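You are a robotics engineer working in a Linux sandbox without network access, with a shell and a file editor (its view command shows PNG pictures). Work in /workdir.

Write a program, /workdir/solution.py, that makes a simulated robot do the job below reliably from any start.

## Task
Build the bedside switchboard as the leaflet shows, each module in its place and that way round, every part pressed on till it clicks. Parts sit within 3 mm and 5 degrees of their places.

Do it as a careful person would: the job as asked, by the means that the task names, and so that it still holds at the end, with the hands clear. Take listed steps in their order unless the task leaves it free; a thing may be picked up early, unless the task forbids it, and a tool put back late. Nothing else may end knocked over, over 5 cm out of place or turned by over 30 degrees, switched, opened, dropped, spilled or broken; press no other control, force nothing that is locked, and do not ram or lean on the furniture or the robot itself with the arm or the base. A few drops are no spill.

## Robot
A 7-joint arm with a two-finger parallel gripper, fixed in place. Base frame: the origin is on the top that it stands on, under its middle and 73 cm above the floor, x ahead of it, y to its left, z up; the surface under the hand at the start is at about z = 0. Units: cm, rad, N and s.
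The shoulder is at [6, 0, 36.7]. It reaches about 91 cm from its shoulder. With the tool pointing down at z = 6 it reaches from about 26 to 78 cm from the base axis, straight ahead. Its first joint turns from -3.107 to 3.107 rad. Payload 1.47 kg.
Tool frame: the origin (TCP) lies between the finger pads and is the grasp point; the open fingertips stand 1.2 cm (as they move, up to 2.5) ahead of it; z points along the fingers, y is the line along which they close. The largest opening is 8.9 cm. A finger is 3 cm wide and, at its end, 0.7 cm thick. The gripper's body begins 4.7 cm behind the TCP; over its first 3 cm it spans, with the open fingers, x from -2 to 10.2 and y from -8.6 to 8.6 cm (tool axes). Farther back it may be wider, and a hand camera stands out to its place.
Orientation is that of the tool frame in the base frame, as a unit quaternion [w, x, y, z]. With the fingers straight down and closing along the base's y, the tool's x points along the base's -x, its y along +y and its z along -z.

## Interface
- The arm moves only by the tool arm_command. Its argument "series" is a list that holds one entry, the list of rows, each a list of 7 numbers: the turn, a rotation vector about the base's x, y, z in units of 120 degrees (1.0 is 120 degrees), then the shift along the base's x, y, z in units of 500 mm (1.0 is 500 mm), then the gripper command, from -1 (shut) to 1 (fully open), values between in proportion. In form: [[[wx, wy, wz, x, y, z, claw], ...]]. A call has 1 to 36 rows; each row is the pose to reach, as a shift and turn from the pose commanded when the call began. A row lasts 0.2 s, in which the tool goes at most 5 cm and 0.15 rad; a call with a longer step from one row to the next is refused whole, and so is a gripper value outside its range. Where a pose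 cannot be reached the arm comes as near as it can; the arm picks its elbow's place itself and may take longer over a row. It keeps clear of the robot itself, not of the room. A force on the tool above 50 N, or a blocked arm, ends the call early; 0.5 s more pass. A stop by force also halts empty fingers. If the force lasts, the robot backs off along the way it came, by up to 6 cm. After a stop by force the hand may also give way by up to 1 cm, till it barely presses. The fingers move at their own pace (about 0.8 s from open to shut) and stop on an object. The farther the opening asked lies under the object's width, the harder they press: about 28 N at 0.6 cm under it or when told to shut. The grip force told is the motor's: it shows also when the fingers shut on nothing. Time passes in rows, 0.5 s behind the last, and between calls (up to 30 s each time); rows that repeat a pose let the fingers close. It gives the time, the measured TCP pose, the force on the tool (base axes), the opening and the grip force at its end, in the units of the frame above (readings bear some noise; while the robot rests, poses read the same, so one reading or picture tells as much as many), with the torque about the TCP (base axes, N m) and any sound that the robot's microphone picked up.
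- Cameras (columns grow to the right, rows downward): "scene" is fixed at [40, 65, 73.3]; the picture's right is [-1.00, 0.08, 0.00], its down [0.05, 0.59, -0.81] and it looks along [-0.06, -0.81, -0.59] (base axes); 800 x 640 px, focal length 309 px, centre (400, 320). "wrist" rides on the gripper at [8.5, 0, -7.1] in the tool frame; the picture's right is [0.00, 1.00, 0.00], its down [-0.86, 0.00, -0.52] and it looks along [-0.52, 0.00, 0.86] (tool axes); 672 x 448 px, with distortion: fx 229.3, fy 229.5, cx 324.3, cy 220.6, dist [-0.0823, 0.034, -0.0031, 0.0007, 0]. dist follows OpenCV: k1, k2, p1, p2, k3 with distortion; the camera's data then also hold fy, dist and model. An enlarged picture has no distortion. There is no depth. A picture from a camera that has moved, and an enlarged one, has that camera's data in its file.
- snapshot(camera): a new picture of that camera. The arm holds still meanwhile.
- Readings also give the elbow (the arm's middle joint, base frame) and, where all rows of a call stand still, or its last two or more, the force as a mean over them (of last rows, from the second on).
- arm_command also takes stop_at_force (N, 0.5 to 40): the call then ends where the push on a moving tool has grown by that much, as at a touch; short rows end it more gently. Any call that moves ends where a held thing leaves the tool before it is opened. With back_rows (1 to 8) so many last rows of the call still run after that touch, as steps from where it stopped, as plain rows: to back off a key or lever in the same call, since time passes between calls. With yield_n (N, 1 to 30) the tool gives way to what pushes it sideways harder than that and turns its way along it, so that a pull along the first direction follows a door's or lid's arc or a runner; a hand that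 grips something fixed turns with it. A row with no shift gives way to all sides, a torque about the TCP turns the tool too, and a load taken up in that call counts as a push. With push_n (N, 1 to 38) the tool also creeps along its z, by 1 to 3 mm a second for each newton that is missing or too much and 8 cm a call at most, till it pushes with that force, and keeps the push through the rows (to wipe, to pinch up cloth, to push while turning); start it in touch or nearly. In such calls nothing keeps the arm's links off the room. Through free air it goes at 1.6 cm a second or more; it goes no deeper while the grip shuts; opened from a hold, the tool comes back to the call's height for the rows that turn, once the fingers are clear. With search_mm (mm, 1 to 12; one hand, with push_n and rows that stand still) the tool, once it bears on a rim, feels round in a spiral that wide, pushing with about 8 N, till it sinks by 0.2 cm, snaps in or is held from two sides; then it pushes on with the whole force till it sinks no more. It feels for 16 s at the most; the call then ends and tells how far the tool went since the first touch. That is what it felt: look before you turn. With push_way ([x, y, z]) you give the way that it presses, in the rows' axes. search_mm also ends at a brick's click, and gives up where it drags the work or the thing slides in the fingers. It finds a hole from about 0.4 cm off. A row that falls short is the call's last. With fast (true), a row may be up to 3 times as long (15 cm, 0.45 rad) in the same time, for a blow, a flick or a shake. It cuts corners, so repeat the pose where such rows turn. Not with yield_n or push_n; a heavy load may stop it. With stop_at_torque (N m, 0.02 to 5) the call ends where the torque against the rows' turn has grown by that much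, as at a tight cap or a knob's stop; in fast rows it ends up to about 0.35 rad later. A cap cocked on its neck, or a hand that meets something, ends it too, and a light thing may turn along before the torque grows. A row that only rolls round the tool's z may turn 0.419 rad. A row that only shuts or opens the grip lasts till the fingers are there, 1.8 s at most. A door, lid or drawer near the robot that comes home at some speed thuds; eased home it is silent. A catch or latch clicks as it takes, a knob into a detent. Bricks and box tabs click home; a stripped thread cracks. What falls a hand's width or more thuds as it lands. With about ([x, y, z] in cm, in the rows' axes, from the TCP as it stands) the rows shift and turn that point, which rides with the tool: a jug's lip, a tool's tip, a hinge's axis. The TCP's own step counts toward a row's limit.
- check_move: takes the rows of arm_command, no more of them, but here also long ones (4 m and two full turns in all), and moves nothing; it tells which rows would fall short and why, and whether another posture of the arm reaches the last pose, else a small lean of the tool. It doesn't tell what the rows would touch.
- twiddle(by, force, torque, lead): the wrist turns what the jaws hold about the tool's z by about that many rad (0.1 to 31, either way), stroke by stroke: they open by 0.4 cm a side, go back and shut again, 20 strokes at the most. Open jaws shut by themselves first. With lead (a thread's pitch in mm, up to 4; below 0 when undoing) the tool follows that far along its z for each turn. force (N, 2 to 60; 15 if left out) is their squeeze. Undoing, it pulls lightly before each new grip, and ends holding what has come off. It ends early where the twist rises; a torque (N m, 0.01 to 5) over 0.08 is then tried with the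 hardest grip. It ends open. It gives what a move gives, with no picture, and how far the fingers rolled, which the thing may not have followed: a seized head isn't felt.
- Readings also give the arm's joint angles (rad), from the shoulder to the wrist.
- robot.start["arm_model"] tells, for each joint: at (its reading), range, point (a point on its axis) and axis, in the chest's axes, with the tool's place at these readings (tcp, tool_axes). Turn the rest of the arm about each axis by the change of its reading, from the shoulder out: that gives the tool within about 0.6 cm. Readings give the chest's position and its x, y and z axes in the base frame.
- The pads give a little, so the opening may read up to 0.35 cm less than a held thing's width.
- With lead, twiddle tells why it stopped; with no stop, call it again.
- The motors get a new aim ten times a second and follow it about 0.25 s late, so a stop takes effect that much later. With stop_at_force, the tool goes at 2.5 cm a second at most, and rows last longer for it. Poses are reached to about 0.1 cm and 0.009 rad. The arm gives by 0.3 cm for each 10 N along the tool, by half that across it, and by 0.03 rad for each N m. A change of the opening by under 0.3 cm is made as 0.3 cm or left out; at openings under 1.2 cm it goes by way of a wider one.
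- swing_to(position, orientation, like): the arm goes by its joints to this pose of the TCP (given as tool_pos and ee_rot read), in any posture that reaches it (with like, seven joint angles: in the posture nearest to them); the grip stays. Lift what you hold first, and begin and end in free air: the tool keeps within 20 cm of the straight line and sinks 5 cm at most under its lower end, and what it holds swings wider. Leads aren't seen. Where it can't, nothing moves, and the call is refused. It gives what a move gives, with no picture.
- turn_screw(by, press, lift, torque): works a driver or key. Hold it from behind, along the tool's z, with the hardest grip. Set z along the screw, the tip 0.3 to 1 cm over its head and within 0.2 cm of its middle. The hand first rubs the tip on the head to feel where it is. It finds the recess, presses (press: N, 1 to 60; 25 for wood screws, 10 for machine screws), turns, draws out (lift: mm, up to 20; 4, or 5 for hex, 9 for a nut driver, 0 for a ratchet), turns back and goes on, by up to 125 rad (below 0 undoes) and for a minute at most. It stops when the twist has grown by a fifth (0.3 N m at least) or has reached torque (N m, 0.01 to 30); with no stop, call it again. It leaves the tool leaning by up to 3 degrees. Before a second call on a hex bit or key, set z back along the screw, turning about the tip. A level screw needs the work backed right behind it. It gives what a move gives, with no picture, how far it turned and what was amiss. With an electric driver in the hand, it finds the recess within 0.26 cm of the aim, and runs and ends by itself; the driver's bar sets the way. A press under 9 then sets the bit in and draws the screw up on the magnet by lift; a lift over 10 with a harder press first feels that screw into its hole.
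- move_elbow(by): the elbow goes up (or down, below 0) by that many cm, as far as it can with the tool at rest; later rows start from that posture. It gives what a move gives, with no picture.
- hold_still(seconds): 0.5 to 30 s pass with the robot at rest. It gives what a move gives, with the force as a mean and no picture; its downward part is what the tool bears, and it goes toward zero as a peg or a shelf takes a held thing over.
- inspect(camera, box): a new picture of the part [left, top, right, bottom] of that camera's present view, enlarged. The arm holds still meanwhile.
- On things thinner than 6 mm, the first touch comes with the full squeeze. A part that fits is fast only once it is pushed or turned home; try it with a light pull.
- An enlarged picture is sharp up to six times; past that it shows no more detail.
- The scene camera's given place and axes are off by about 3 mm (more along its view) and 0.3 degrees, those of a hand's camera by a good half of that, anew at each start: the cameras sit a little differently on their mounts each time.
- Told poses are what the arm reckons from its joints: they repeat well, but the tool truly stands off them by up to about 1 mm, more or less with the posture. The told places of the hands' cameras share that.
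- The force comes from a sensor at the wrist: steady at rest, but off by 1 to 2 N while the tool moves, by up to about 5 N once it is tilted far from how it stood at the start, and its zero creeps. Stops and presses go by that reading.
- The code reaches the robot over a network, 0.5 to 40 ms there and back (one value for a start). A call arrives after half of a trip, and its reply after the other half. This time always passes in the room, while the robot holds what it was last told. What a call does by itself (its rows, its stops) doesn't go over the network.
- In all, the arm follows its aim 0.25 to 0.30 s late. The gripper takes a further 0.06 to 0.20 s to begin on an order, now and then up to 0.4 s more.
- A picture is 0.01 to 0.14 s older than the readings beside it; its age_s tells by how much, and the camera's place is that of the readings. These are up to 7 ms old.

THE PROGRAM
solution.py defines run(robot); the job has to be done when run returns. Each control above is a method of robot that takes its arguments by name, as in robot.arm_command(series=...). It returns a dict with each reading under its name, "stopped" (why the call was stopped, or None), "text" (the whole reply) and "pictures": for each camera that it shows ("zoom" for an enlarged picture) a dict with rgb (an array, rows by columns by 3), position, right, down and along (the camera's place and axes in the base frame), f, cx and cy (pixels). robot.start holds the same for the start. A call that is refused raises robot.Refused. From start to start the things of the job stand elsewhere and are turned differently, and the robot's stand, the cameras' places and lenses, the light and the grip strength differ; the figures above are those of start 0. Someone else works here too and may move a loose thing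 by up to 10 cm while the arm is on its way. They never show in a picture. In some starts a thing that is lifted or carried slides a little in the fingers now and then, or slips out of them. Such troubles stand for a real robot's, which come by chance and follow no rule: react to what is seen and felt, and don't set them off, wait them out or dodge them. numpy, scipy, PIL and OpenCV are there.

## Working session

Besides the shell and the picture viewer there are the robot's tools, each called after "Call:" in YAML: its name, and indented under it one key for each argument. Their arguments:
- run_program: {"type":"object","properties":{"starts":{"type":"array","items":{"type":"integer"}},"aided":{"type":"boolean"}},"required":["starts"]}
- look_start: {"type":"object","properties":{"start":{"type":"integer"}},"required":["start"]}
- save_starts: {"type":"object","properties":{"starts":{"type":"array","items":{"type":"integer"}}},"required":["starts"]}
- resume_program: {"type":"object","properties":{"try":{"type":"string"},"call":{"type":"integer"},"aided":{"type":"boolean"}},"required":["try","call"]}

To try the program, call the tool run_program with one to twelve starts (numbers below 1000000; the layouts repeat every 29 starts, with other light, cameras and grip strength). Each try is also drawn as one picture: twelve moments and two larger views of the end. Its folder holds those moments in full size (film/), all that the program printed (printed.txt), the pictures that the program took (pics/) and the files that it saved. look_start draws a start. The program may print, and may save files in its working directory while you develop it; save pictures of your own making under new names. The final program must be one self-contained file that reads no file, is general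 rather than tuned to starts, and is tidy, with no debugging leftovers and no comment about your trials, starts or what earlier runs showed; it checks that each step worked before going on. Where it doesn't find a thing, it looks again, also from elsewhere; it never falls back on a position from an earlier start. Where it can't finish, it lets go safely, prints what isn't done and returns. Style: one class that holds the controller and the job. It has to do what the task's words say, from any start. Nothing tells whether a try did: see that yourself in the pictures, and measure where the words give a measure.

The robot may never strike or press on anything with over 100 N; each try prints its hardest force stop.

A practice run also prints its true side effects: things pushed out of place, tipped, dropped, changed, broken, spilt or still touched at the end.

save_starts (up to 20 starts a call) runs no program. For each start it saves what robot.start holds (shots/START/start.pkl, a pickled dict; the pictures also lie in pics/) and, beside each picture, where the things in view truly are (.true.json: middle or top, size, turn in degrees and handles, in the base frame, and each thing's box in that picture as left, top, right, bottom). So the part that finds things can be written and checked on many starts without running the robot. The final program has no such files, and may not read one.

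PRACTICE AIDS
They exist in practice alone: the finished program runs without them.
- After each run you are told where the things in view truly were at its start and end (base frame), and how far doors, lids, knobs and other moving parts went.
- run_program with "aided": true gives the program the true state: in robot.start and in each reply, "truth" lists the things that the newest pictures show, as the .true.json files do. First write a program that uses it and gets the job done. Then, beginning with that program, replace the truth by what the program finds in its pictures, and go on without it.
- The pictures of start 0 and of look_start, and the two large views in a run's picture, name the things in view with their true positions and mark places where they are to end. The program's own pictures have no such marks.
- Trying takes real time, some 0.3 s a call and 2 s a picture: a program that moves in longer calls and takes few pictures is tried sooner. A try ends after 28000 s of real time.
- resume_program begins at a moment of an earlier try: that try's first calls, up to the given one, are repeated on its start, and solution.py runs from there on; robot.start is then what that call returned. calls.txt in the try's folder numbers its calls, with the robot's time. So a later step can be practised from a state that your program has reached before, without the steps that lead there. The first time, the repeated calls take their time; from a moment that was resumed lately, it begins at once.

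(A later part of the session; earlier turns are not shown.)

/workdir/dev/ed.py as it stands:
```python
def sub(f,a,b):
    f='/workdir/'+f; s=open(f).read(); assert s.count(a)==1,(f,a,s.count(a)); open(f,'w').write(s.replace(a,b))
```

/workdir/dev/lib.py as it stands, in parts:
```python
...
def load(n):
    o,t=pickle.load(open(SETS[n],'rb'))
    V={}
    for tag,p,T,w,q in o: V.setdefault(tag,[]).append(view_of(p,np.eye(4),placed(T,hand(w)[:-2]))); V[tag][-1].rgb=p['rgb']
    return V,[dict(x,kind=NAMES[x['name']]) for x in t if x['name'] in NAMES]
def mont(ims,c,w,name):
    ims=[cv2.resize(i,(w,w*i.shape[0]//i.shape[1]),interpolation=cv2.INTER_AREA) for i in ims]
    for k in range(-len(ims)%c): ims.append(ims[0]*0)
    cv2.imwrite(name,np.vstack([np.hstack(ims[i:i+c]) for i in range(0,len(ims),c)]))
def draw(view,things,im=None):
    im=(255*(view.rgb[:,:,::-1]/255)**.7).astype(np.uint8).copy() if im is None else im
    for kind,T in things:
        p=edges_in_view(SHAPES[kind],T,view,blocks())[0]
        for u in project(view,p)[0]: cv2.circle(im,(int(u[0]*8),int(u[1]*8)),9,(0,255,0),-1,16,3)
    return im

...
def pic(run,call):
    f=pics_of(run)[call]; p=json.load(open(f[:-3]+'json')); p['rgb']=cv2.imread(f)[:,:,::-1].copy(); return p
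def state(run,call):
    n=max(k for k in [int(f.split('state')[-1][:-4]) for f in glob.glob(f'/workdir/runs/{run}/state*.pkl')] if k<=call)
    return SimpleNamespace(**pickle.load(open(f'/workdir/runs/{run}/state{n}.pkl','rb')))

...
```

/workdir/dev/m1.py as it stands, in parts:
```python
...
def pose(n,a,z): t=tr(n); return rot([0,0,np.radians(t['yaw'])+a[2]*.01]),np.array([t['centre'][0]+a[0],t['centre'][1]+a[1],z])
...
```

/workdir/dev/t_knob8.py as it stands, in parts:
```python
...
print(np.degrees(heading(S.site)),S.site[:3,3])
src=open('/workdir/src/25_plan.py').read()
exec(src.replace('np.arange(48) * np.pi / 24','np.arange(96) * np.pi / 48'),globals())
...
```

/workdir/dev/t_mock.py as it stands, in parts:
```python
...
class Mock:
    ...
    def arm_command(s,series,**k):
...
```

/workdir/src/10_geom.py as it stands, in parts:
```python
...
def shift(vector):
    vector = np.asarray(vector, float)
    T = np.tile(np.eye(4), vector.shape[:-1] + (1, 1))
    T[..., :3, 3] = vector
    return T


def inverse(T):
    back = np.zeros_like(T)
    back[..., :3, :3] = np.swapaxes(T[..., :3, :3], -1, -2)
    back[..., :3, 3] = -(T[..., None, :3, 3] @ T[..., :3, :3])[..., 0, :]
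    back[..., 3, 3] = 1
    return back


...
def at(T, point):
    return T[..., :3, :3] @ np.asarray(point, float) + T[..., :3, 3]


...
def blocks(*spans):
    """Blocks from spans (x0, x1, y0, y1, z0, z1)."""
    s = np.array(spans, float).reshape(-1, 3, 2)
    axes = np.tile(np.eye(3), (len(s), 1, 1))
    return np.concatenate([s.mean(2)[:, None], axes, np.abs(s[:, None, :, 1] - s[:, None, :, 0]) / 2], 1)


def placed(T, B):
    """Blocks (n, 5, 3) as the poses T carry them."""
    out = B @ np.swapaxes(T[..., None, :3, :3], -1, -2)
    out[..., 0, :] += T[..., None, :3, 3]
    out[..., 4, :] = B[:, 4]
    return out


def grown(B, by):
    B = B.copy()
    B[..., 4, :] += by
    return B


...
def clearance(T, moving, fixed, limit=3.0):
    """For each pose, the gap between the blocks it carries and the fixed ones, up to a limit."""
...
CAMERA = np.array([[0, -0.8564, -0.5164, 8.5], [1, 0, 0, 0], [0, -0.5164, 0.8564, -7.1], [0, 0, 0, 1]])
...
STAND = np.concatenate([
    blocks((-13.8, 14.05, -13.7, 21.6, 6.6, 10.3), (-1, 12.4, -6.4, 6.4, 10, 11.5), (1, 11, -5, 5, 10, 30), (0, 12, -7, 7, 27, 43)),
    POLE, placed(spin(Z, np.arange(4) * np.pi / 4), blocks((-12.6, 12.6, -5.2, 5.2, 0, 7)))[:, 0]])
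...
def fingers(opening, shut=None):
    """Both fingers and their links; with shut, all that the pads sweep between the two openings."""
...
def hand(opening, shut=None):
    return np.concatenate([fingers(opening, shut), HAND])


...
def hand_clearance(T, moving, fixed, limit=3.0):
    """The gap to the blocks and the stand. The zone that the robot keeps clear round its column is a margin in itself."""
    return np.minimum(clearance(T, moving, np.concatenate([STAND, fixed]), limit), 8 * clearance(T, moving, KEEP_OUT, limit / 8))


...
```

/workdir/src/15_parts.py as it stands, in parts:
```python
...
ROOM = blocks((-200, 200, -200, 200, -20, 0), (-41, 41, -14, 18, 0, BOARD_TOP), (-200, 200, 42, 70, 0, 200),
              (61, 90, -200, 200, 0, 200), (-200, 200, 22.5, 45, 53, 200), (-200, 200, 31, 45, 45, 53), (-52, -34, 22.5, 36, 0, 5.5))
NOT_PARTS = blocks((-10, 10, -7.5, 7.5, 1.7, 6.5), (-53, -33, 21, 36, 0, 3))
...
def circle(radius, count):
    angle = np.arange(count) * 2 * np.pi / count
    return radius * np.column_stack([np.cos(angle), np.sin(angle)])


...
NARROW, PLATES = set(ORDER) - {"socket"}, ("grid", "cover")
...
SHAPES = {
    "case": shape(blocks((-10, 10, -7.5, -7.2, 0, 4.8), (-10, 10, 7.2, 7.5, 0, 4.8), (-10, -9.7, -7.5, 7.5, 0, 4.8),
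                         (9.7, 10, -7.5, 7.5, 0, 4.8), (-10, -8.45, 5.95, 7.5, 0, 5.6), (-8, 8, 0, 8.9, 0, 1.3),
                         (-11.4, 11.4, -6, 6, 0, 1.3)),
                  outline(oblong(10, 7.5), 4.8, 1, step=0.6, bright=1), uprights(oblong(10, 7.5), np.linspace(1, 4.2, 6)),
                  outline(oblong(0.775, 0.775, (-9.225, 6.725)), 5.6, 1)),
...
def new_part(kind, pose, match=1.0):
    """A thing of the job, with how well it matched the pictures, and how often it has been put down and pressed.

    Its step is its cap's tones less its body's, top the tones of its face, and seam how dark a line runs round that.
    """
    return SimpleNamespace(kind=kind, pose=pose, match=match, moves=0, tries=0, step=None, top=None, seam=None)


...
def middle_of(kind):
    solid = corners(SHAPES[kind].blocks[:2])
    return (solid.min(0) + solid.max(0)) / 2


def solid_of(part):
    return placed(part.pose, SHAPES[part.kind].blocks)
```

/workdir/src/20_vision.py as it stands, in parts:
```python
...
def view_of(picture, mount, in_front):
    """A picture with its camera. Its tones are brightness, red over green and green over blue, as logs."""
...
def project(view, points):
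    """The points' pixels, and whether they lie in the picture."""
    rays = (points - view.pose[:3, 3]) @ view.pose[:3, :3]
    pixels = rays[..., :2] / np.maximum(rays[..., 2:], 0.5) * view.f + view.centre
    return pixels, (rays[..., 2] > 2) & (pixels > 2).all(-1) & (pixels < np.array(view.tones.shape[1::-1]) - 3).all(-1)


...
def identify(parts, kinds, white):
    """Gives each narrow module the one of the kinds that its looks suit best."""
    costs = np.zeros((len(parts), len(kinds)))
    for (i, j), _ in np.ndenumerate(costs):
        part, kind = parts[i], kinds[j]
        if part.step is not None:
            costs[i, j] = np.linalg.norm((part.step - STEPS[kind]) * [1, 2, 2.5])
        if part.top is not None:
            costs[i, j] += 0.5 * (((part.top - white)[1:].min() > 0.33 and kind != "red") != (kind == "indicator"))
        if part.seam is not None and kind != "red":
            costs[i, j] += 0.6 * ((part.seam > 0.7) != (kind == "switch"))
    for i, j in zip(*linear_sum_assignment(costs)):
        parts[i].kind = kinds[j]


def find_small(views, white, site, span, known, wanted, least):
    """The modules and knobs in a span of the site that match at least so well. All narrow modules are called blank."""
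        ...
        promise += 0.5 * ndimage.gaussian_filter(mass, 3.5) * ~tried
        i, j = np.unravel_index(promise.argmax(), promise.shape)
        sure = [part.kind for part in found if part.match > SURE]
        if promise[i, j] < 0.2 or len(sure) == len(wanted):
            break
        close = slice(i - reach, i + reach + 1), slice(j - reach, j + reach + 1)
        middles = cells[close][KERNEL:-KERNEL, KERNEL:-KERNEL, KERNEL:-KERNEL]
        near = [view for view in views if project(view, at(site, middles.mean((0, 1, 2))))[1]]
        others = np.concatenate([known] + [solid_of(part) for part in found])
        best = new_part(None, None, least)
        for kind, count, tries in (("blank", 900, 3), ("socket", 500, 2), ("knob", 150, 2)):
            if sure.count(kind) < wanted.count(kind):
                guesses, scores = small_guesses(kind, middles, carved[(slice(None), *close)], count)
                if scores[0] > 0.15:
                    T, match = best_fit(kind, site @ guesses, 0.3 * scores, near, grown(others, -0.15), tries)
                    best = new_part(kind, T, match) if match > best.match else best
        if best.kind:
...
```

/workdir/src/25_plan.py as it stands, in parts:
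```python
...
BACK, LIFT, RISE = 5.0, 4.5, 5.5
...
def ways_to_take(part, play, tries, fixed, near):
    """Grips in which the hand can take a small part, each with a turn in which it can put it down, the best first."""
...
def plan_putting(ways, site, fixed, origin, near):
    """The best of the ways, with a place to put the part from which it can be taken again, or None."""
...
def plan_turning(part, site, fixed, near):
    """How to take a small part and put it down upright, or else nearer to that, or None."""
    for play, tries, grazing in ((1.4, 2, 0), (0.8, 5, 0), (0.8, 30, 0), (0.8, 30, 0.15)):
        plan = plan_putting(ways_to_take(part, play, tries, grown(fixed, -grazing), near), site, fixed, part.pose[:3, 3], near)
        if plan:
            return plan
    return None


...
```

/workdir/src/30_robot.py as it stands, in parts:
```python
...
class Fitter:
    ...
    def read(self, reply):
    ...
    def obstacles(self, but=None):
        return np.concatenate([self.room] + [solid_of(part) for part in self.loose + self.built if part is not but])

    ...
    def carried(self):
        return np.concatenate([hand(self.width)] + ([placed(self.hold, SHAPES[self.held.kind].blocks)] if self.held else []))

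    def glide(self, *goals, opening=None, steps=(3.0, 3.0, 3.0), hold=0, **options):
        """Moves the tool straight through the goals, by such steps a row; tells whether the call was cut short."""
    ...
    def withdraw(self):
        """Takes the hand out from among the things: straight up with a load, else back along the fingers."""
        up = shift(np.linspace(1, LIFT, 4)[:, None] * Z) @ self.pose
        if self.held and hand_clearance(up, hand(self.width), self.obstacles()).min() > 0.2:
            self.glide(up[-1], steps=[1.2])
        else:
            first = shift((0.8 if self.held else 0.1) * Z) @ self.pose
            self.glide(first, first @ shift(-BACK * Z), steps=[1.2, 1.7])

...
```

View /tmp/a.jpg

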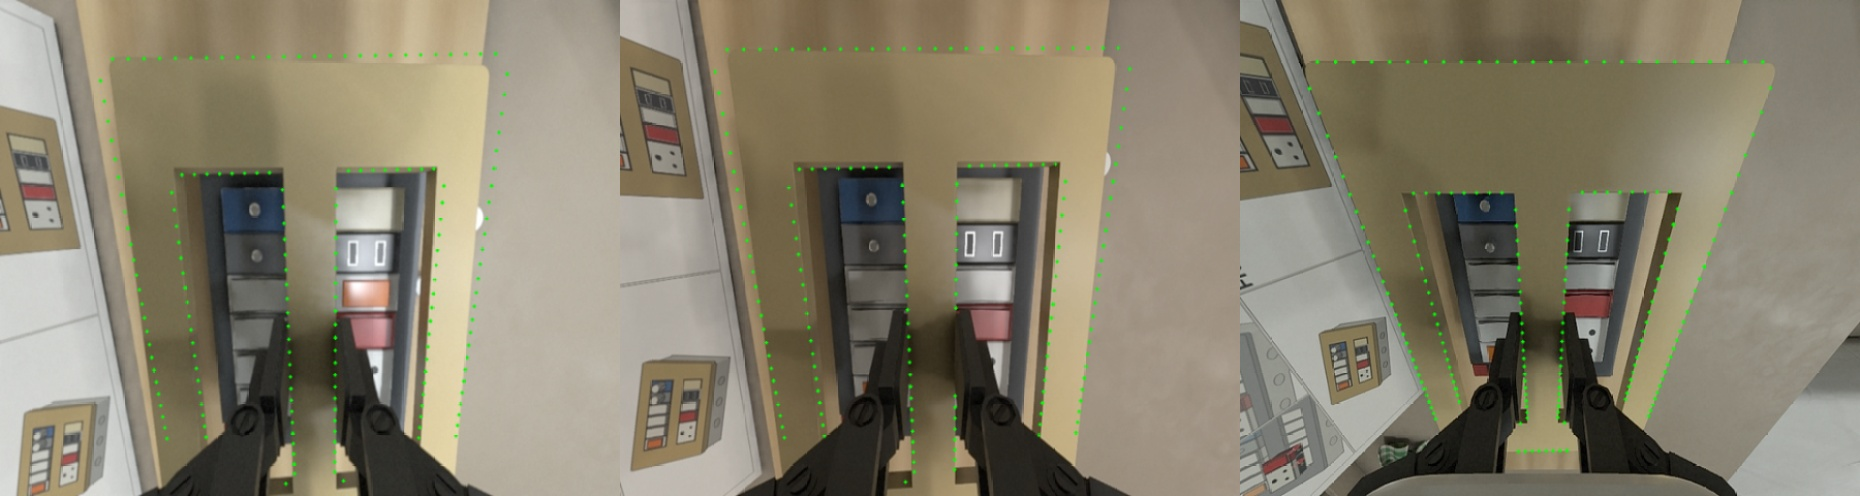

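```bash
cd /workdir; awk '/== step 9/{f=1} /== step 10/{f=0} f' runs/023_start15/log.txt | tail -32 | cut -c1-170 | head -16; echo; grep -h "search_mm" runs/02[23]_*/log.txt | sed -e 's/.*search_mm.: \([0-9]\)}.*F \[[^]]*\]/\1/' | cut -c1-90 | sort | uniq -c | sort -rn; grep -l "not heard" runs/0[12][0-9]_*/printed.txt
```

```text
   confirm switch [-16.24 -25.72   1.65] up 1.00 m 0.67 moved [ 0.19 -0.16  0.  ] True err [-13.16  28.06  -5.1 ] tilt 0/0 yaw -30/45.0
685 1072.1 approach<pick<do_step {'stop_at_force': 6} [-16.39 -25.21   4.91] w 5.98 F [ 0.7 -0.3  0.1]   
686 1073.8 pick<do_step  [-16.39 -25.2    4.92] w 4.52 F [ 0.7 -0.1  0.3]   
687 1075.1 withdraw<pick<do_step  [-16.36 -25.22   9.4 ] w 4.52 F [ 0.7 -0.1  0. ]   
688 1076.7 <genexpr><travel<hover  [ -9.   -11.93  19.19] w 4.52 F [ 0.6  0.  -0.2]   
689 1078.1 <genexpr><travel<hover  [ 1.71 -3.58 15.48] w 4.52 F [ 0.4 -0.4  0. ] dq 0.14  
690 photo check_hold<set_in [254, 198, 394, 305]
   hold switch [-0.01 -0.    0.05] [ 0. -0. -0.] err [-4.99  5.01  5.41] tilt 0/0 yaw -135/45.0
691 1080.7 set_in<do_step {'stop_at_force': 4} [ 1.71 -3.61 12.07] w 4.52 F [ 0.8 -0.6  0.4]   STOP stopped in row 8: the force on the tool changed by as much as was aske
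692 1085.1 push<set_in<do_step {'push_n': 8, 'search_mm': 4} [ 1.73 -3.54 10.01] w 4.52 F [ 0.5 -0.1  0.1]   STOP stopped in row 3: it sank and bears again, or is held fr
693 1086.8 push<set_in<do_step {'push_n': 25, 'yield_n': 2} [ 1.71 -3.51  9.98] w 4.49 F [-2.5 -1.4 24.6]   
694 1088.6 push<set_in<do_step {'push_n': 34, 'yield_n': 2} [ 1.75 -3.53  9.77] w 4.49 F [-0.3 -1.2 30.7]   
695 1089.3 do_step  [ 1.83 -3.6   9.77] w 4.49 F [7.  0.5 8. ]   
696 1091.2 let_go<do_step  [ 1.82 -3.6   9.78] w 5.27 F [ 0.5 -0.1  0. ]   
697 1092.2 do_step  [ 2.49 -3.95 12.22] w 5.27 F [ 0.9 -0.3 -0.1]   
698 1093.5 grip<press_home<do_step  [ 2.48 -3.94 12.22] w 0.0 F [ 0.8 -0.4 -0.1]   

    180 4   STOP stopped in row 3: it sank and bears again, or is held from two sides; the command
     11 4   
      3 4  HEARD snap STOP stopped in row 3: it sank and bears again, or is held from two sides; t
runs/015_start0/printed.txt
runs/015_start8/printed.txt
runs/019_start2/printed.txt
runs/023_start15/printed.txt
```

```bash
cd /workdir; grep -h -A2 "search_mm" runs/02[23]_*/log.txt | grep -A2 "search_mm.*\]  *$" | cut -c1-140 | head -48; cat > solution.py <<'EOF'
def run(robot):
    print(robot.start['text'][:1500])
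    for k in (dict(push_n=8,search_mm=4),dict(push_n=25,yield_n=2)):
        r=robot.arm_command(series=[[[0,0,0,0,0,0,2*3.7/8.88-1]]*3],push_way=[0,0,-1],**k)
        print('-----',r['text'][:1500], [k for k in r if k not in('text','pictures')])
EOF
```

```text
359 606.4 push<set_in<do_step {'push_n': 8, 'search_mm': 4} [ 1.55 -3.23 10.52] w 4.52 F [-6.4 10.1  8.8]   
360 608.1 push<set_in<do_step {'push_n': 25, 'yield_n': 2} [ 1.53 -3.3   9.92] w 4.52 F [-3.8  0.4 23.4]  HEARD snap 
361 608.9 do_step  [ 1.54 -3.3   9.92] w 4.52 F [3.7 1.1 5.5]   
--
371 620.3 push<set_in<do_step {'push_n': 8, 'search_mm': 4} [-0.71 -3.39 10.5 ] w 4.52 F [0.6 2.3 3.3]   
372 622.1 push<set_in<do_step {'push_n': 25, 'yield_n': 2} [-0.7  -3.39  9.77] w 4.52 F [-4.  -0.3 22.5]  HEARD snap 
373 622.9 do_step  [-0.7  -3.39  9.78] w 4.52 F [3.5 0.3 3.6]   
--
699 1137.3 push<set_in<do_step {'push_n': 8, 'search_mm': 4} [ 5.47  3.68 11.37] w 1.84 F [-0.8 -1.7  4.2]   
700 1139.1 push<set_in<do_step {'push_n': 25, 'yield_n': 2} [ 5.43  3.67 10.91] w 1.84 F [-4.4  0.8 24. ]  HEARD snap 
701 1139.9 do_step  [ 5.45  3.66 10.92] w 1.84 F [ 2.4 -0.8  6.3]   
--
581 1088.2 push<set_in<do_step {'push_n': 8, 'search_mm': 4} [ 5.64  3.57 11.46] w 1.82 F [0.5 1.1 7.6]   
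582 1089.9 push<set_in<do_step {'push_n': 25, 'yield_n': 2} [ 5.78  3.55 11.06] w 1.82 F [-2.5 -0.2 24.6]  HEARD snap 
583 1090.7 do_step  [ 5.76  3.53 11.08] w 1.82 F [6.3 0.8 7. ]   
--
223 385.4 push<set_in<do_step {'push_n': 8, 'search_mm': 4} [ 1.63  3.65 11.23] w 4.57 F [-2.2 -3.5  6.6]   
224 387.1 push<set_in<do_step {'push_n': 25, 'yield_n': 2} [ 1.67  3.6  10.74] w 4.57 F [-2.4  2.2 22. ]   
225 388.9 push<set_in<do_step {'push_n': 34, 'yield_n': 2} [1.67 3.55 9.88] w 4.54 F [-2.1  1.9 30.2]  HEARD snap 
--
424 677.9 push<set_in<do_step {'push_n': 8, 'search_mm': 4} [-5.29  3.4   9.92] w 4.52 F [-6.9 -0.6 11.9]   
425 679.6 push<set_in<do_step {'push_n': 25, 'yield_n': 2} [-5.28  3.41  9.9 ] w 4.52 F [-3.3 -0.4 25.2]   
426 681.4 push<set_in<do_step {'push_n': 34, 'yield_n': 2} [-5.3   3.42  9.71] w 4.56 F [-3.4 -0.2 33.1]   
--
304 494.6 push<set_in<do_step {'push_n': 8, 'search_mm': 4} [-4.69 -3.52 10.12] w 4.51 F [ 0.3 -0.7  3.8]   
305 496.3 push<set_in<do_step {'push_n': 25, 'yield_n': 2} [-4.76 -3.48  9.97] w 4.51 F [-1.8  3.  24.8]  HEARD snap 
306 497.0 do_step  [-4.75 -3.49  9.98] w 4.51 F [ 3.5 -2.7  7.8]   
--
541 897.7 push<set_in<do_step {'push_n': 8, 'search_mm': 4} [ 3.34  3.34 11.42] w 1.83 F [-1.8 -5.6  7.2]   
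542 899.4 push<set_in<do_step {'push_n': 25, 'yield_n': 2} [ 3.52  3.34 11.1 ] w 1.83 F [-2.1 -0.1 24. ]  HEARD snap 
543 900.2 do_step  [ 3.5   3.33 11.11] w 1.83 F [ 4.  -4.4  5.1]   
--
522 832.7 push<set_in<do_step {'push_n': 8, 'search_mm': 4} [ 5.62  3.52 11.43] w 1.85 F [-5.4 -0.7  3.7]   
523 834.5 push<set_in<do_step {'push_n': 25, 'yield_n': 2} [ 5.64  3.52 11.13] w 1.85 F [-1.4 -0.3 21.5]  HEARD snap 
524 835.2 do_step  [ 5.66  3.49 11.15] w 1.85 F [ 4.3 -3.3  3.1]   
--
69 140.0 push<set_in<do_step {'push_n': 8, 'search_mm': 4} [-0.05  3.31  8.96] w 4.84 F [ 3.5 -0.8  6.8]   
70 140.7 do_step  [-0.05  3.31  8.97] w 4.84 F [ 5.2 -0.2  3. ]   
71 142.9 let_go<do_step  [0.05 3.33 8.93] w 5.69 F [ 0.1 -0.2 -0.1]   
--
596 1001.5 push<set_in<do_step {'push_n': 8, 'search_mm': 4} [ 3.08  3.35 11.41] w 1.83 F [-0.1 -3.5  7.3]   
597 1003.2 push<set_in<do_step {'push_n': 25, 'yield_n': 2} [ 3.15  3.4  11.21] w 1.83 F [-0.6 -1.3 21.8]  HEARD snap 
598 1004.0 do_step  [ 3.17  3.37 11.22] w 1.83 F [5.6 1.2 4.8]   
```

Call:
resume_program:
  try: "023_start15"
  call: 691

```text
start 15: the program ran to its end; ended at 1086 s after 2 calls; force stops 1, the hardest at 50 N; side effects: sb lamp is still touched; picture: runs/024_start15/film.png
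truly, at the start (base frame, cm): grid frame middle [57.5, 34.1, 2.4], turned -15.0 degrees; indicator module middle [80.0, 25.7, 2.8], turned -111.0 degrees; white switch module middle [68.6, 6.0, 2.8], turned 132.0 degrees; white switch module middle [43.0, -13.8, 2.8], turned 99.0 degrees; white switch module middle [22.0, -35.7, 1.1], turned -170.0 degrees; white switch module middle [57.3, 1.3, 2.8], turned 36.0 degrees; dimmer module middle [46.3, -8.5, 2.8], turned -59.0 degrees; fan regulator module middle [65.8, 13.2, 2.8], turned 166.0 degrees; three-pin module middle [39.2, -19.5, 3.4], turned -135.0 degrees; red switch module middle [30.5, -33.3, 2.8], turned 76.0 degrees; charger module middle [80.2, 9.6, 1.7], turned -60.0 degrees; blank module middle [62.9, 4.2, 3.4], turned -135.0 degrees; cover plate middle [24.0, -12.0, 2.5], turned -135.0 degrees; small knob middle [37.6, 12.4, 2.5], turned 25.0 degrees; small knob middle [31.5, 11.4, 2.5], turned -122.0 degrees; surface case middle [44.9, 5.3, 4.5], turned -135.0 degrees
truly, at the end (base frame, cm): grid frame middle [44.9, 5.2, 6.6], turned -135.0 degrees; indicator module middle [41.7, 6.9, 6.9], turned -135.0 degrees; white switch module middle [46.6, 1.9, 6.9], turned 45.0 degrees; white switch module middle [49.8, 5.1, 6.9], turned 45.0 degrees; white switch module middle [48.2, 3.5, 6.9], turned -135.0 degrees; white switch module middle [51.4, 6.8, 6.9], turned 45.0 degrees; dimmer module middle [44.9, 0.3, 7.3], turned -135.0 degrees; fan regulator module middle [43.3, -1.3, 7.3], turned 45.0 degrees; three-pin module middle [45.7, 10.9, 6.8], turned -135.0 degrees; red switch module middle [43.3, 8.5, 6.9], turned 45.0 degrees; charger module middle [80.2, 9.6, 1.7], turned -60.0 degrees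; blank module middle [62.9, 4.1, 3.4], turned -135.0 degrees; cover plate middle [24.1, -12.0, 2.5], turned -135.0 degrees; small knob middle [37.6, 12.4, 2.5], turned 25.0 degrees; small knob middle [31.6, 11.4, 2.5], turned -122.0 degrees; surface case middle [44.9, 5.2, 4.5], turned -135.0 degrees
time: 1080.7
tool_pos: [41.24, 6.53, 12.07]
ee_rot: [-0.002, 0.926, 0.379, -0.001]
ft_force: [0.8, -0.6, 0.4]
wrist_torque: [0.07, 0.1, 0.0]
gripper_width: 4.52
gripper_force: 27.2
joint angles: [0.314, 0.094, -0.126, 2.653, 0.04, 0.4, -0.625]
elbow: [13.82, 1.79, 65.4]
joints allow a turn about the tool's z of: [4.363, -2.443]
chest position: [-0.0, -0.02, 36.71]
chest axes: [[1.0, 0.0, 0.0], [0.0, 1.0, 0.0], [0.0, 0.0, 1.0]]
stops so far: 1, the hardest at 50 N
stopped in row 8: the force on the tool changed by as much as was asked; the commanded pose now lies on the row's line, as far along as the tool got
----- time: 1085.1
tool_pos: [41.22, 6.46, 10.03]
ee_rot: [-0.003, 0.925, 0.379, 0.003]
ft_force: [0.5, -0.1, 0.1]
mean force: [0.26, -0.71, 4.12]
wrist_torque: [0.0, 0.11, -0.01]
gripper_width: 4.52
gripper_force: 27.3
joint angles: [0.298, 0.166, -0.106, 2.658, 0.08, 0.314, -0.658]
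elbow: [15.7, 2.39, 64.69]
joints allow a turn about the tool's z of: [4.538, -3.316]
the tool went since the first touch: [0.0, -0.09, -2.03]
chest position: [-0.0, -0.02, 36.71]
chest axes: [[1.0, 0.0, 0.0], [0.0, 1.0, 0.0], [0.0, 0.0, 1.0]]
stops so far: 1, the hardest at 50 N
stopped in row 3: it sank and bears again, or is held from two sides; the commanded pose is now the measured one ['stopped', 'time', 'tool_pos', 'ee_rot', 'ft_force', 'mean force', 'wrist_torque', 'gripper_width', 'gripper_force', 'joint angles', 'elbow', "joints allow a turn about the tool's z of", 'the tool went since the first touch', 'chest position', 'chest axes', 'stops so far', 'stopped in row 3']
----- time: 1086.2
tool_pos: [41.25, 6.46, 10.0]
ee_rot: [-0.004, 0.925, 0.379, 0.006]
ft_force: [-6.2, -3.4, 25.3]
mean force: [-6.5, -2.14, 20.84]
wrist_torque: [0.13, 0.31, 0.02]
gripper_width: 4.49
gripper_force: 27.7
joint angles: [0.291, 0.168, -0.099, 2.66, 0.091, 0.309, -0.672]
elbow: [15.7, 2.39, 64.69]
joints allow a turn about the tool's z of: [4.538, -3.316]
chest position: [-0.01, -0.02, 36.71]
chest axes: [[1.0, 0.0, 0.0004], [0.0, 1.0, 0.0001], [-0.0004, -0.0001, 1.0]]
stops so far: 1, the hardest at 50 N ['stopped', 'time', 'tool_pos', 'ee_rot', 'ft_force', 'mean force', 'wrist_torque', 'gripper_width', 'gripper_force', 'joint angles', 'elbow', "joints allow a turn about the tool's z of", 'chest position', 'chest axes', 'stops so far']
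```

```bash
cd /workdir; grep -n "stock red\|missing\|!!\|step 8\|confirm red\|stock.*m 0.[45]" runs/023_start6/log.txt | cut -c1-170 | head -50; echo ======; sed -n '/step 0/,/step 1 /p' runs/023_start9/log.txt | cut -c1-170 | grep -v "photo\|travel" | head -70
```

```text
64:   stock red [43.64 14.15  1.3 ] up 0.03 m 0.58
66:   stock knob [-17.12 -15.21   0.75] up 1.00 m 0.54
68:   missing []
77:   missing ['red']
87:   stock knob [-17.03 -15.32   0.75] up 1.00 m 0.58
88:   missing ['red']
399:== step 8 red call 331 cpu 110
456:   stock red [43.81 14.42  0.96] up 0.02 m 0.58
457:   missing []
467:   missing ['red']
468:!!  the red is not to be found
469:== step 8 red call 382 cpu 122
530:   stock red [43.9  14.47  1.07] up 0.04 m 0.50
531:   missing []
540:   missing ['red']
541:!!  the red is not to be found
542:== step 8 red call 437 cpu 153
592:   stock switch [-27.65  19.21   2.31] up -0.33 m 0.59
595:   stock red [43.82 14.45  1.07] up 0.04 m 0.57
596:   missing []
600:   confirm red [43.65 14.19  1.07] up 0.04 m 0.68 moved [ 0.09  0.32 -0.  ] True err [-0.05  0.13 -0.02] tilt 87/87 yaw -81/-80.0
603:!!  the fingers met something by the red
604:== step 8 red call 481 cpu 161
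617:   stock red [43.72 14.24  1.23] up 0.06 m 0.58
618:   missing []
622:   confirm red [43.54 14.43  1.23] up 0.06 m 0.67 moved [ 0.19 -0.03 -0.  ] True err [0.19 0.03 0.14] tilt 86/87 yaw -99/-80.0
636:   confirm red [-10.7  -27.14   1.07] up 0.04 m 0.84 moved [-0.37 -0.33 -0.  ] True err [-0.02 -0.3  -0.02] tilt 87/87 yaw -91/-91.0
649:   confirm red [-19.98 -27.83   1.65] up 1.00 m 0.76 moved [ 0.06 -0.1  -0.  ] True err [ 0.04 -0.09 -0.  ] tilt 0/0 yaw -30/-30.0
687:   missing []
======
== step 0 grid call 40 cpu 30
   seat [-0.01 -0.05 -0.  ] -0.0007 err [ 0.44  0.46 -0.05] tilt 0/0 yaw -45/-45.0
45 81.2 grip<pick<rearrange  [ 0.03 -0.04 20.94] w 2.69 F [ 0.6  0.1 -0.2]   
   confirm knob [-19.   -15.28   0.9 ] up 0.00 m 0.71 moved [ 0.03 -0.1   0.  ] True err [0.11 0.04 0.  ] tilt 90/87 yaw -134/145.0
49 87.2 approach<pick<rearrange {'stop_at_force': 6} [-19.22 -12.83   4.35] w 2.69 F [-0.5 -0.9  0.9]   STOP stopped in row 3: the force on the tool changed by as much as
50 88.6 withdraw<pick<rearrange  [-19.43  -8.68   7.29] w 2.69 F [-0.1 -0.4 -0.3]   
!!  the fingers met something by the knob
== step 0 grid call 50 cpu 41
   stock knob [-18.99 -15.27   0.9 ] up 0.00 m 0.70
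   missing []
60 123.8 grip<rake<rearrange  [-17.87  -7.14  19.06] w 0.0 F [ 0.3  0.4 -0.1]   
62 131.3 approach<rake<rearrange {'stop_at_force': 6} [-20.93 -14.23   3.97] w 0.0 F [ 0.3  0.3 -0.3]   
63 133.6 rake<rearrange<<genexpr> {'stop_at_force': 8} [-18.69 -14.21   4.07] w 0.0 F [0.  0.1 0.4]   STOP stopped in row 9: the force on the tool changed by as much as w
64 135.0 withdraw<rake<rearrange  [-16.52 -12.13   8.16] w 0.0 F [ 0.   0.1 -0.4]   
   stock knob [-17.59 -15.38   0.9 ] up 0.00 m 0.73
   missing []
74 169.4 approach<rake<rearrange {'stop_at_force': 6} [-19.34 -14.55   4.11] w 0.0 F [ 0.4  0.3 -0.5]   
75 175.2 rake<rearrange<<genexpr> {'stop_at_force': 8} [-11.04 -17.88   4.04] w 0.0 F [ 0.3  0.  -0.4]   
76 176.6 withdraw<rake<rearrange  [ -8.22 -16.77   8.2 ] w 0.0 F [-0.1  0.1 -0.4]   
   stock knob [-13.45 -15.5    0.9 ] up 0.00 m 0.66
   missing []
85 196.8 grip<pick<rearrange  [  0.89 -10.35  14.65] w 2.69 F [ 0.1 -0.1  0.1]   
   confirm knob [-13.46 -15.53   0.9 ] up 0.00 m 0.92 moved [-0.07  0.05  0.  ] True err [-0.05 -0.05  0.  ] tilt 90/90 yaw 31/-53.0
89 207.1 approach<pick<rearrange {'stop_at_force': 6} [-13.42 -15.47   3.39] w 2.69 F [-0.1  0.2 -0.6]   
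90 208.8 pick<rearrange<<genexpr>  [-13.43 -15.47   3.38] w 1.85 F [-0.2  0.1 -0.4]   
91 210.2 withdraw<pick<rearrange  [-13.43 -15.46   7.89] w 1.85 F [ 0.1  0.4 -0.7]   
94 218.1 put<rearrange<<genexpr> {'stop_at_force': 3} [ 27.81 -23.27   3.35] w 1.85 F [0.2 0.1 0.2]   STOP stopped in row 12: the force on the tool changed by as much as 
95 219.8 let_go<put<rearrange  [ 27.86 -23.38   3.35] w 3.05 F [ 0.3 -0.3 -0.4]   
96 221.2 withdraw<put<rearrange  [ 28.46 -26.02   7.64] w 3.05 F [ 0.  -0.2 -0.6]   
97 225.6 grip<pick<do_step  [ 28.48 -26.01   7.63] w 6.24 F [ 0.  -0.2 -0.2]   
   confirm grid [-38.68  -2.78   2.26] up 1.00 m 0.92 moved [-0.01  0.02  0.  ] True err [ 0.03 -0.   -0.14] tilt 0/0 yaw -28/-28.0
101 232.9 approach<pick<do_step {'stop_at_force': 6} [-39.59   0.38   4.42] w 6.24 F [ 0.1 -0.3 -0.7]   
102 234.7 pick<do_step  [-39.6    0.35   4.44] w 4.84 F [-0.1 -0.4 -0.4]   
103 236.1 withdraw<pick<do_step  [-39.6    0.33   8.89] w 4.03 F [-0.2  0.  -0.6]   STOP stopped in row 4: the held thing left the tool; the commanded pose is now the mea
!!  the grid slipped out of the fingers
== step 0 grid call 103 cpu 99
   confirm charger [-23.95  13.5    3.35] up 1.00 m 0.74 moved [ 0.03  0.02 -0.  ] True err [ 0.06 -0.01 -0.05] tilt 0/0 yaw -45/-45.0
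   confirm switch [-36.84  16.66   2.77] up 0.04 m 0.69 moved [-0.01  0.01 -0.  ] True err [ 0.01 -0.   -0.02] tilt 87/87 yaw -21/160.0
   confirm indicator [-41.87  10.84   2.27] up -0.33 m 0.71 moved [ 0.09 -0.02 -0.  ] True err [ 0.12 -0.02 -0.06] tilt 109/107 yaw -44/140.0
   stock grid [-38.62  -2.48   2.17] up 1.00 m 0.84
   missing []
112 250.9 grip<pick<do_step  [-19.43  11.8   28.13] w 6.24 F [ 0.   0.  -0.7]   
   confirm grid [-38.67  -2.58   2.17] up 1.00 m 0.85 moved [-0.11 -0.03  0.  ] True err [-0.02 -0.07 -0.23] tilt 0/0 yaw -29/-29.0
115 256.6 approach<pick<do_step {'stop_at_force': 6} [-39.51   0.47   4.35] w 6.27 F [ 0.1 -1.5  3.3]   
116 258.2 pick<do_step  [-39.52   0.5    4.26] w 4.84 F [0.4 0.6 1.2]   
117 259.6 withdraw<pick<do_step  [-39.53   0.49   8.79] w 4.84 F [ 0.2  0.2 -1.7]   
   hold grid [ 0.04  0.03 -0.12] [-0.  0.  0.] err [-0.05 -0.06 -0.14] tilt 0/0 yaw -45/-45.0
121 267.2 set_in<do_step {'stop_at_force': 4} [-0.02  3.15  8.63] w 4.84 F [ 0.3  0.1 -1.3]   STOP stopped in row 12: the force on the tool changed by as much as was aske
122 268.8 do_step  [0.07 3.16 8.6 ] w 4.84 F [-0.9  0.5 -0.6]   
123 269.8 let_go<do_step  [0.08 3.16 8.62] w 5.63 F [ 0.4  0.3 -0.5]   
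124 270.8 do_step  [ 0.03  3.12 11.67] w 5.63 F [ 0.3  0.  -0.6]   
125 272.2 grip<press_home<do_step  [ 0.03  3.14 11.65] w 0.0 F [ 0.   0.3 -0.8]   
127 277.4 press_home<do_step {'stop_at_force': 5} [ 0.03 -0.04  9.86] w 0.0 F [0.1 0.  0.1]   STOP stopped in row 7: the force on the tool changed by as much as was asked
128 279.6 push<press_home<do_step {'push_n': 36, 'yield_n': 2} [ 0.01 -0.01  9.7 ] w 0.0 F [-3.3 -1.6 37.5]  HEARD snap 
129 280.6 press_home<do_step  [-0.47 -0.7  11.98] w 0.0 F [ 0.  -0.3 -0.7]   
== step 1 indicator call 129 cpu 103
```

```bash
cd /workdir/dev; cat > t6.py <<'EOF'
from lib import *
run='023_start6'; L=open(f'/workdir/runs/{run}/log.txt').read().split('\n')
S=state(run,481); part=[p for p in state(run,40+100).loose if p.kind=='red']
def views(a,b):
    V=[]
    for l in L[a:b]:
        if ' photo ' in l:
            p=pic(run,int(l.split()[0])); T=view_of(p,np.eye(4),blocks()).told@inverse(CAMERA); v=view_of(p,S.mount,placed(T,hand(8.88)[:-2])); v.rgb=p['rgb']; V.append(v)
    return V
known=np.concatenate([STAND,placed(S.site,NOT_PARTS),placed(S.site,S.leaflet)]+[solid_of(p) for p in S.loose+S.built]); ims=[]
for a,b in ((68,77),(457,467),(531,540)):
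    V=views(a,b); x,y=43.7,14.2
    F=find_small(V,S.white,S.site,(x-9,x+9,y-9,y+9),known,['blank'],0.2)
    print(len(V),[(round(f.match,2),at(inverse(S.site)@f.pose,middle_of('blank')),f.pose[2,2].round(2)) for f in F])
    if a==68:
        for v in V:
            im=draw(v,[('blank',f.pose) for f in F]); u=project(v,at(S.site,[x,y,1]))[0].astype(int); ims.append(cv2.resize(im[max(u[1]-130,0):u[1]+130,max(u[0]-130,0):u[0]+130],(450,450)))
mont(ims,4,450,'/tmp/a.jpg')
EOF
rm -f /tmp/*.jpg; python3 t6.py
```

```text
4 [(np.float64(0.54), array([43.75, 14.34,  1.31]), np.float64(-0.0))]
4 [(np.float64(0.53), array([43.74, 14.32,  1.25]), np.float64(0.01))]
4 [(np.float64(0.54), array([43.66, 14.15,  1.19]), np.float64(0.05))]
```

View /tmp/a.jpg

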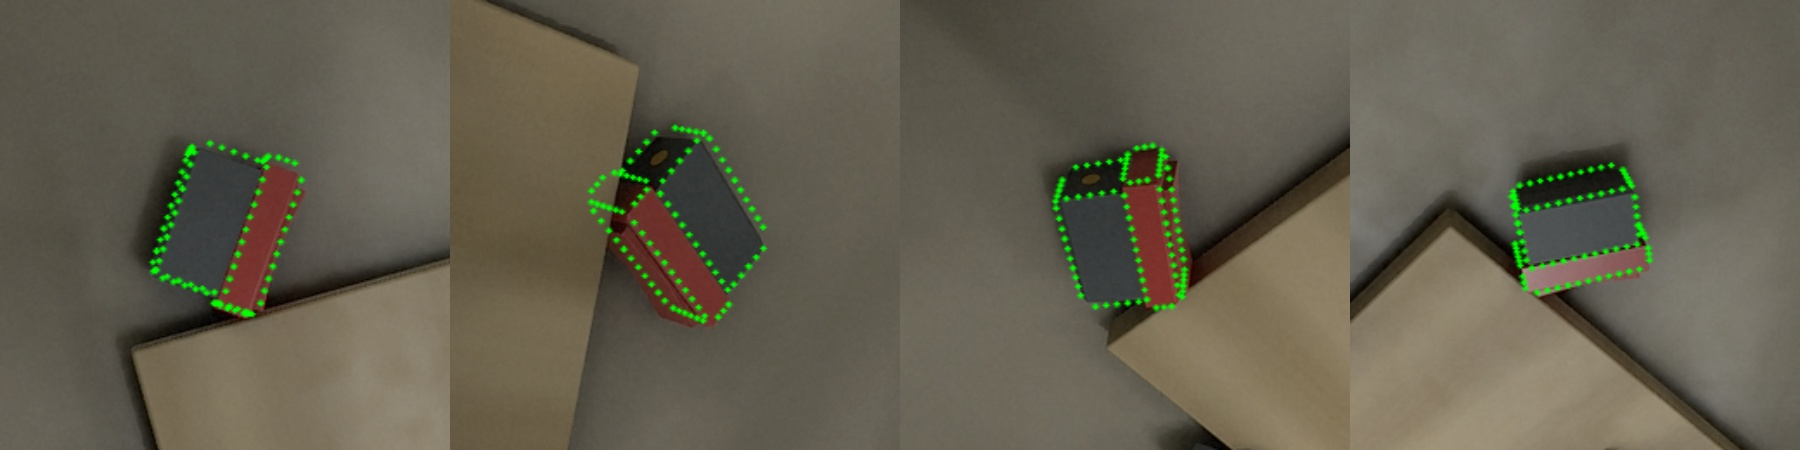

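```bash
cd /workdir/dev; python3 - <<'EOF'
from ed import sub
# board hides edges
sub('src/20_vision.py','others = np.concatenate([known] + [solid_of(part) for part in found])','others = np.concatenate([known, placed(site, ROOM[1:2])] + [solid_of(part) for part in found])')
# identity
sub('src/20_vision.py','''        if part.seam is not None and kind != "red":
            costs[i, j] += 0.6 * ((part.seam > 0.7) != (kind == "switch"))
''','''        if part.seam is not None:
            costs[i, j] = 2 * costs[i, j] + (kind == ("blank" if part.seam > 0.6 else "switch"))
        costs[i, j] += 3 * (kind in part.misfits)
''')
sub('src/15_parts.py','''    Its step is its cap's tones less its body's, top the tones of its face, and seam how dark a line runs round that.
    """
    return SimpleNamespace(kind=kind, pose=pose, match=match, moves=0, tries=0, step=None, top=None, seam=None)''',
'''    Its step is its cap's tones less its body's, top the tones of its face, and seam how dark a line runs round that.
    Its misfits are the kinds in whose place it would not click.
    """
    return SimpleNamespace(kind=kind, pose=pose, match=match, moves=0, tries=0, step=None, top=None, seam=None, misfits=[])''')
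# no grazing tier
sub('src/25_plan.py','''    for play, tries, grazing in ((1.4, 2, 0), (0.8, 5, 0), (0.8, 30, 0), (0.8, 30, 0.15)):
        plan = plan_putting(ways_to_take(part, play, tries, grown(fixed, -grazing), near), site, fixed, part.pose[:3, 3], near)
''','''    for play, tries in ((1.4, 2), (0.8, 5), (0.8, 30)):
        plan = plan_putting(ways_to_take(part, play, tries, fixed, near), site, fixed, part.pose[:3, 3], near)
''')
f='src/30_robot.py'
sub(f,'''        """Takes the hand out from among the things: straight up with a load, else back along the fingers."""
        up = shift(np.linspace(1, LIFT, 4)[:, None] * Z) @ self.pose
        if self.held and hand_clearance(up, hand(self.width), self.obstacles()).min() > 0.2:
            self.glide(up[-1], steps=[1.2])
        else:
''','''        """Takes the hand out from among the things: up with a load, round what hangs over it, else back along the fingers."""
        up, fixed = shift(np.linspace(1, LIFT, 4)[:, None] * Z) @ self.pose, self.obstacles()
        if self.held and self.held.kind in PLATES:
            asides = np.concatenate([circle(far, 12) for far in (0, 2, 4, 6)]) @ [X, Y]
            gaps = clearance(shift(asides)[:, None] @ up[1:], self.carried(), STAND, 1).reshape(len(asides), -1).min(1)
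            aside = shift(asides[gaps.argmax()])
            self.glide(shift(Z) @ up[0], aside @ shift(Z) @ up[0], aside @ up[-1], steps=[1.2] * 3)
        elif self.held and hand_clearance(up, hand(self.width), fixed).min() > 0.2:
            self.glide(up[-1], steps=[1.2])
        else:
''')
EOF
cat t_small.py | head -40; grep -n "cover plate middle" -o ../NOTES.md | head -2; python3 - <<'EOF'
import pickle,sys
sys.path.insert(0,'/workdir/dev')
from lib import *
R=pickle.load(open('/workdir/dev/world.pkl','rb'))
for n,(site,parts,F) in R.items():
    for p in parts+F: p.misfits=[]
    print(n,[(p.kind,clearance(shift(np.array([0,1,2,3,4.5,8])[:,None]*Z)@p.pose,SHAPES[p.kind].blocks,STAND).round(1)) for p in parts[1:]])
pickle.dump(R,open('/workdir/dev/world.pkl','wb'))
EOF
```

```text
from lib import *
import lib
lib.DEBUG=len(sys.argv)==2
res={}
for n in [int(a) for a in sys.argv[1:]] or sorted(SETS):
    V,truth,site,white,known=setup(n); t0=time.time()
    F=find_small(V['survey'],white,site,(-52,52,-25,27),known,['blank']*10+['socket','knob','knob'])
    print(n,len(F),round(time.time()-t0,1)); T=[t for t in truth if t['kind'] not in('case','grid','cover')]; o=[]
    for f in F:
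        c=at(f.pose,middle_of(f.kind)); d=[np.linalg.norm(c-t['centre']) for t in T]; t=T[np.argmin(d)]; tilt=np.degrees(np.arccos(np.clip(f.pose[2,2],-1,1))); f.truth=t if min(d)<1 else None; t['got']=t.get('got') or min(d)<1
        bad=min(d)>.65 or (abs(tilt-t['tilt'])>5 and f.kind!='knob') or (f.kind!='blank')!=(t['kind'] in('knob','socket'))
        o.append('%s%s %.2f'%('!!' if bad else '',t['kind'][:3],f.match)+(' %s d%.1f t%.0f/%d %s'%(f.kind,min(d),tilt,t['tilt'],at(inverse(site),c)) if bad else ''))
        f.views=None
    print('   ',' | '.join(o)); m=[(t['kind'],at(inverse(site),t['centre']),t['tilt']) for t in T if not t.get('got')]
    if m: print('    MISSED',m)
    res[n]=F
if len(sys.argv)==1: pickle.dump(res,open('small.pkl','wb'))
0 [('grid', array([3., 3., 3., 3., 3., 3.])), ('cover', array([3. , 2.9, 2.9, 2.9, 2.9, 2.9]))]
3 [('grid', array([3., 3., 3., 3., 3., 3.])), ('cover', array([3., 3., 3., 3., 3., 3.]))]
4 [('grid', array([3., 3., 3., 3., 3., 3.])), ('cover', array([ 3. ,  2.4,  1.4,  0.4, -1.1, -0.7]))]
5 [('grid', array([3., 3., 3., 3., 3., 3.])), ('cover', array([3., 3., 3., 3., 3., 3.]))]
7 [('grid', array([ 3. ,  2.5,  1.5,  0.5, -0.3, -0.3])), ('cover', array([3., 3., 3., 3., 3., 3.]))]
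8 [('grid', array([3. , 2.6, 2.6, 2.6, 2.6, 2.6])), ('cover', array([3., 3., 3., 3., 3., 3.]))]
9 [('grid', array([ 3. ,  2.6,  1.6,  0.6, -0.2, -0.2])), ('cover', array([3., 3., 3., 3., 3., 3.]))]
10 [('grid', array([3., 3., 3., 3., 3., 3.])), ('cover', array([3. , 3. , 3. , 3. , 2.9, 2.9]))]
12 [('grid', array([3., 3., 3., 3., 3., 3.])), ('cover', array([3. , 2.8, 2.8, 2.8, 2.8, 2.8]))]
13 [('grid', array([3., 3., 3., 3., 3., 3.])), ('cover', array([3., 3., 3., 3., 3., 3.]))]
16 [('grid', array([3., 3., 3., 3., 3., 3.])), ('cover', array([3., 3., 3., 3., 3., 3.]))]
19 [('grid', array([3., 3., 3., 3., 3., 3.])), ('cover', array([3., 3., 3., 3., 3., 3.]))]
```

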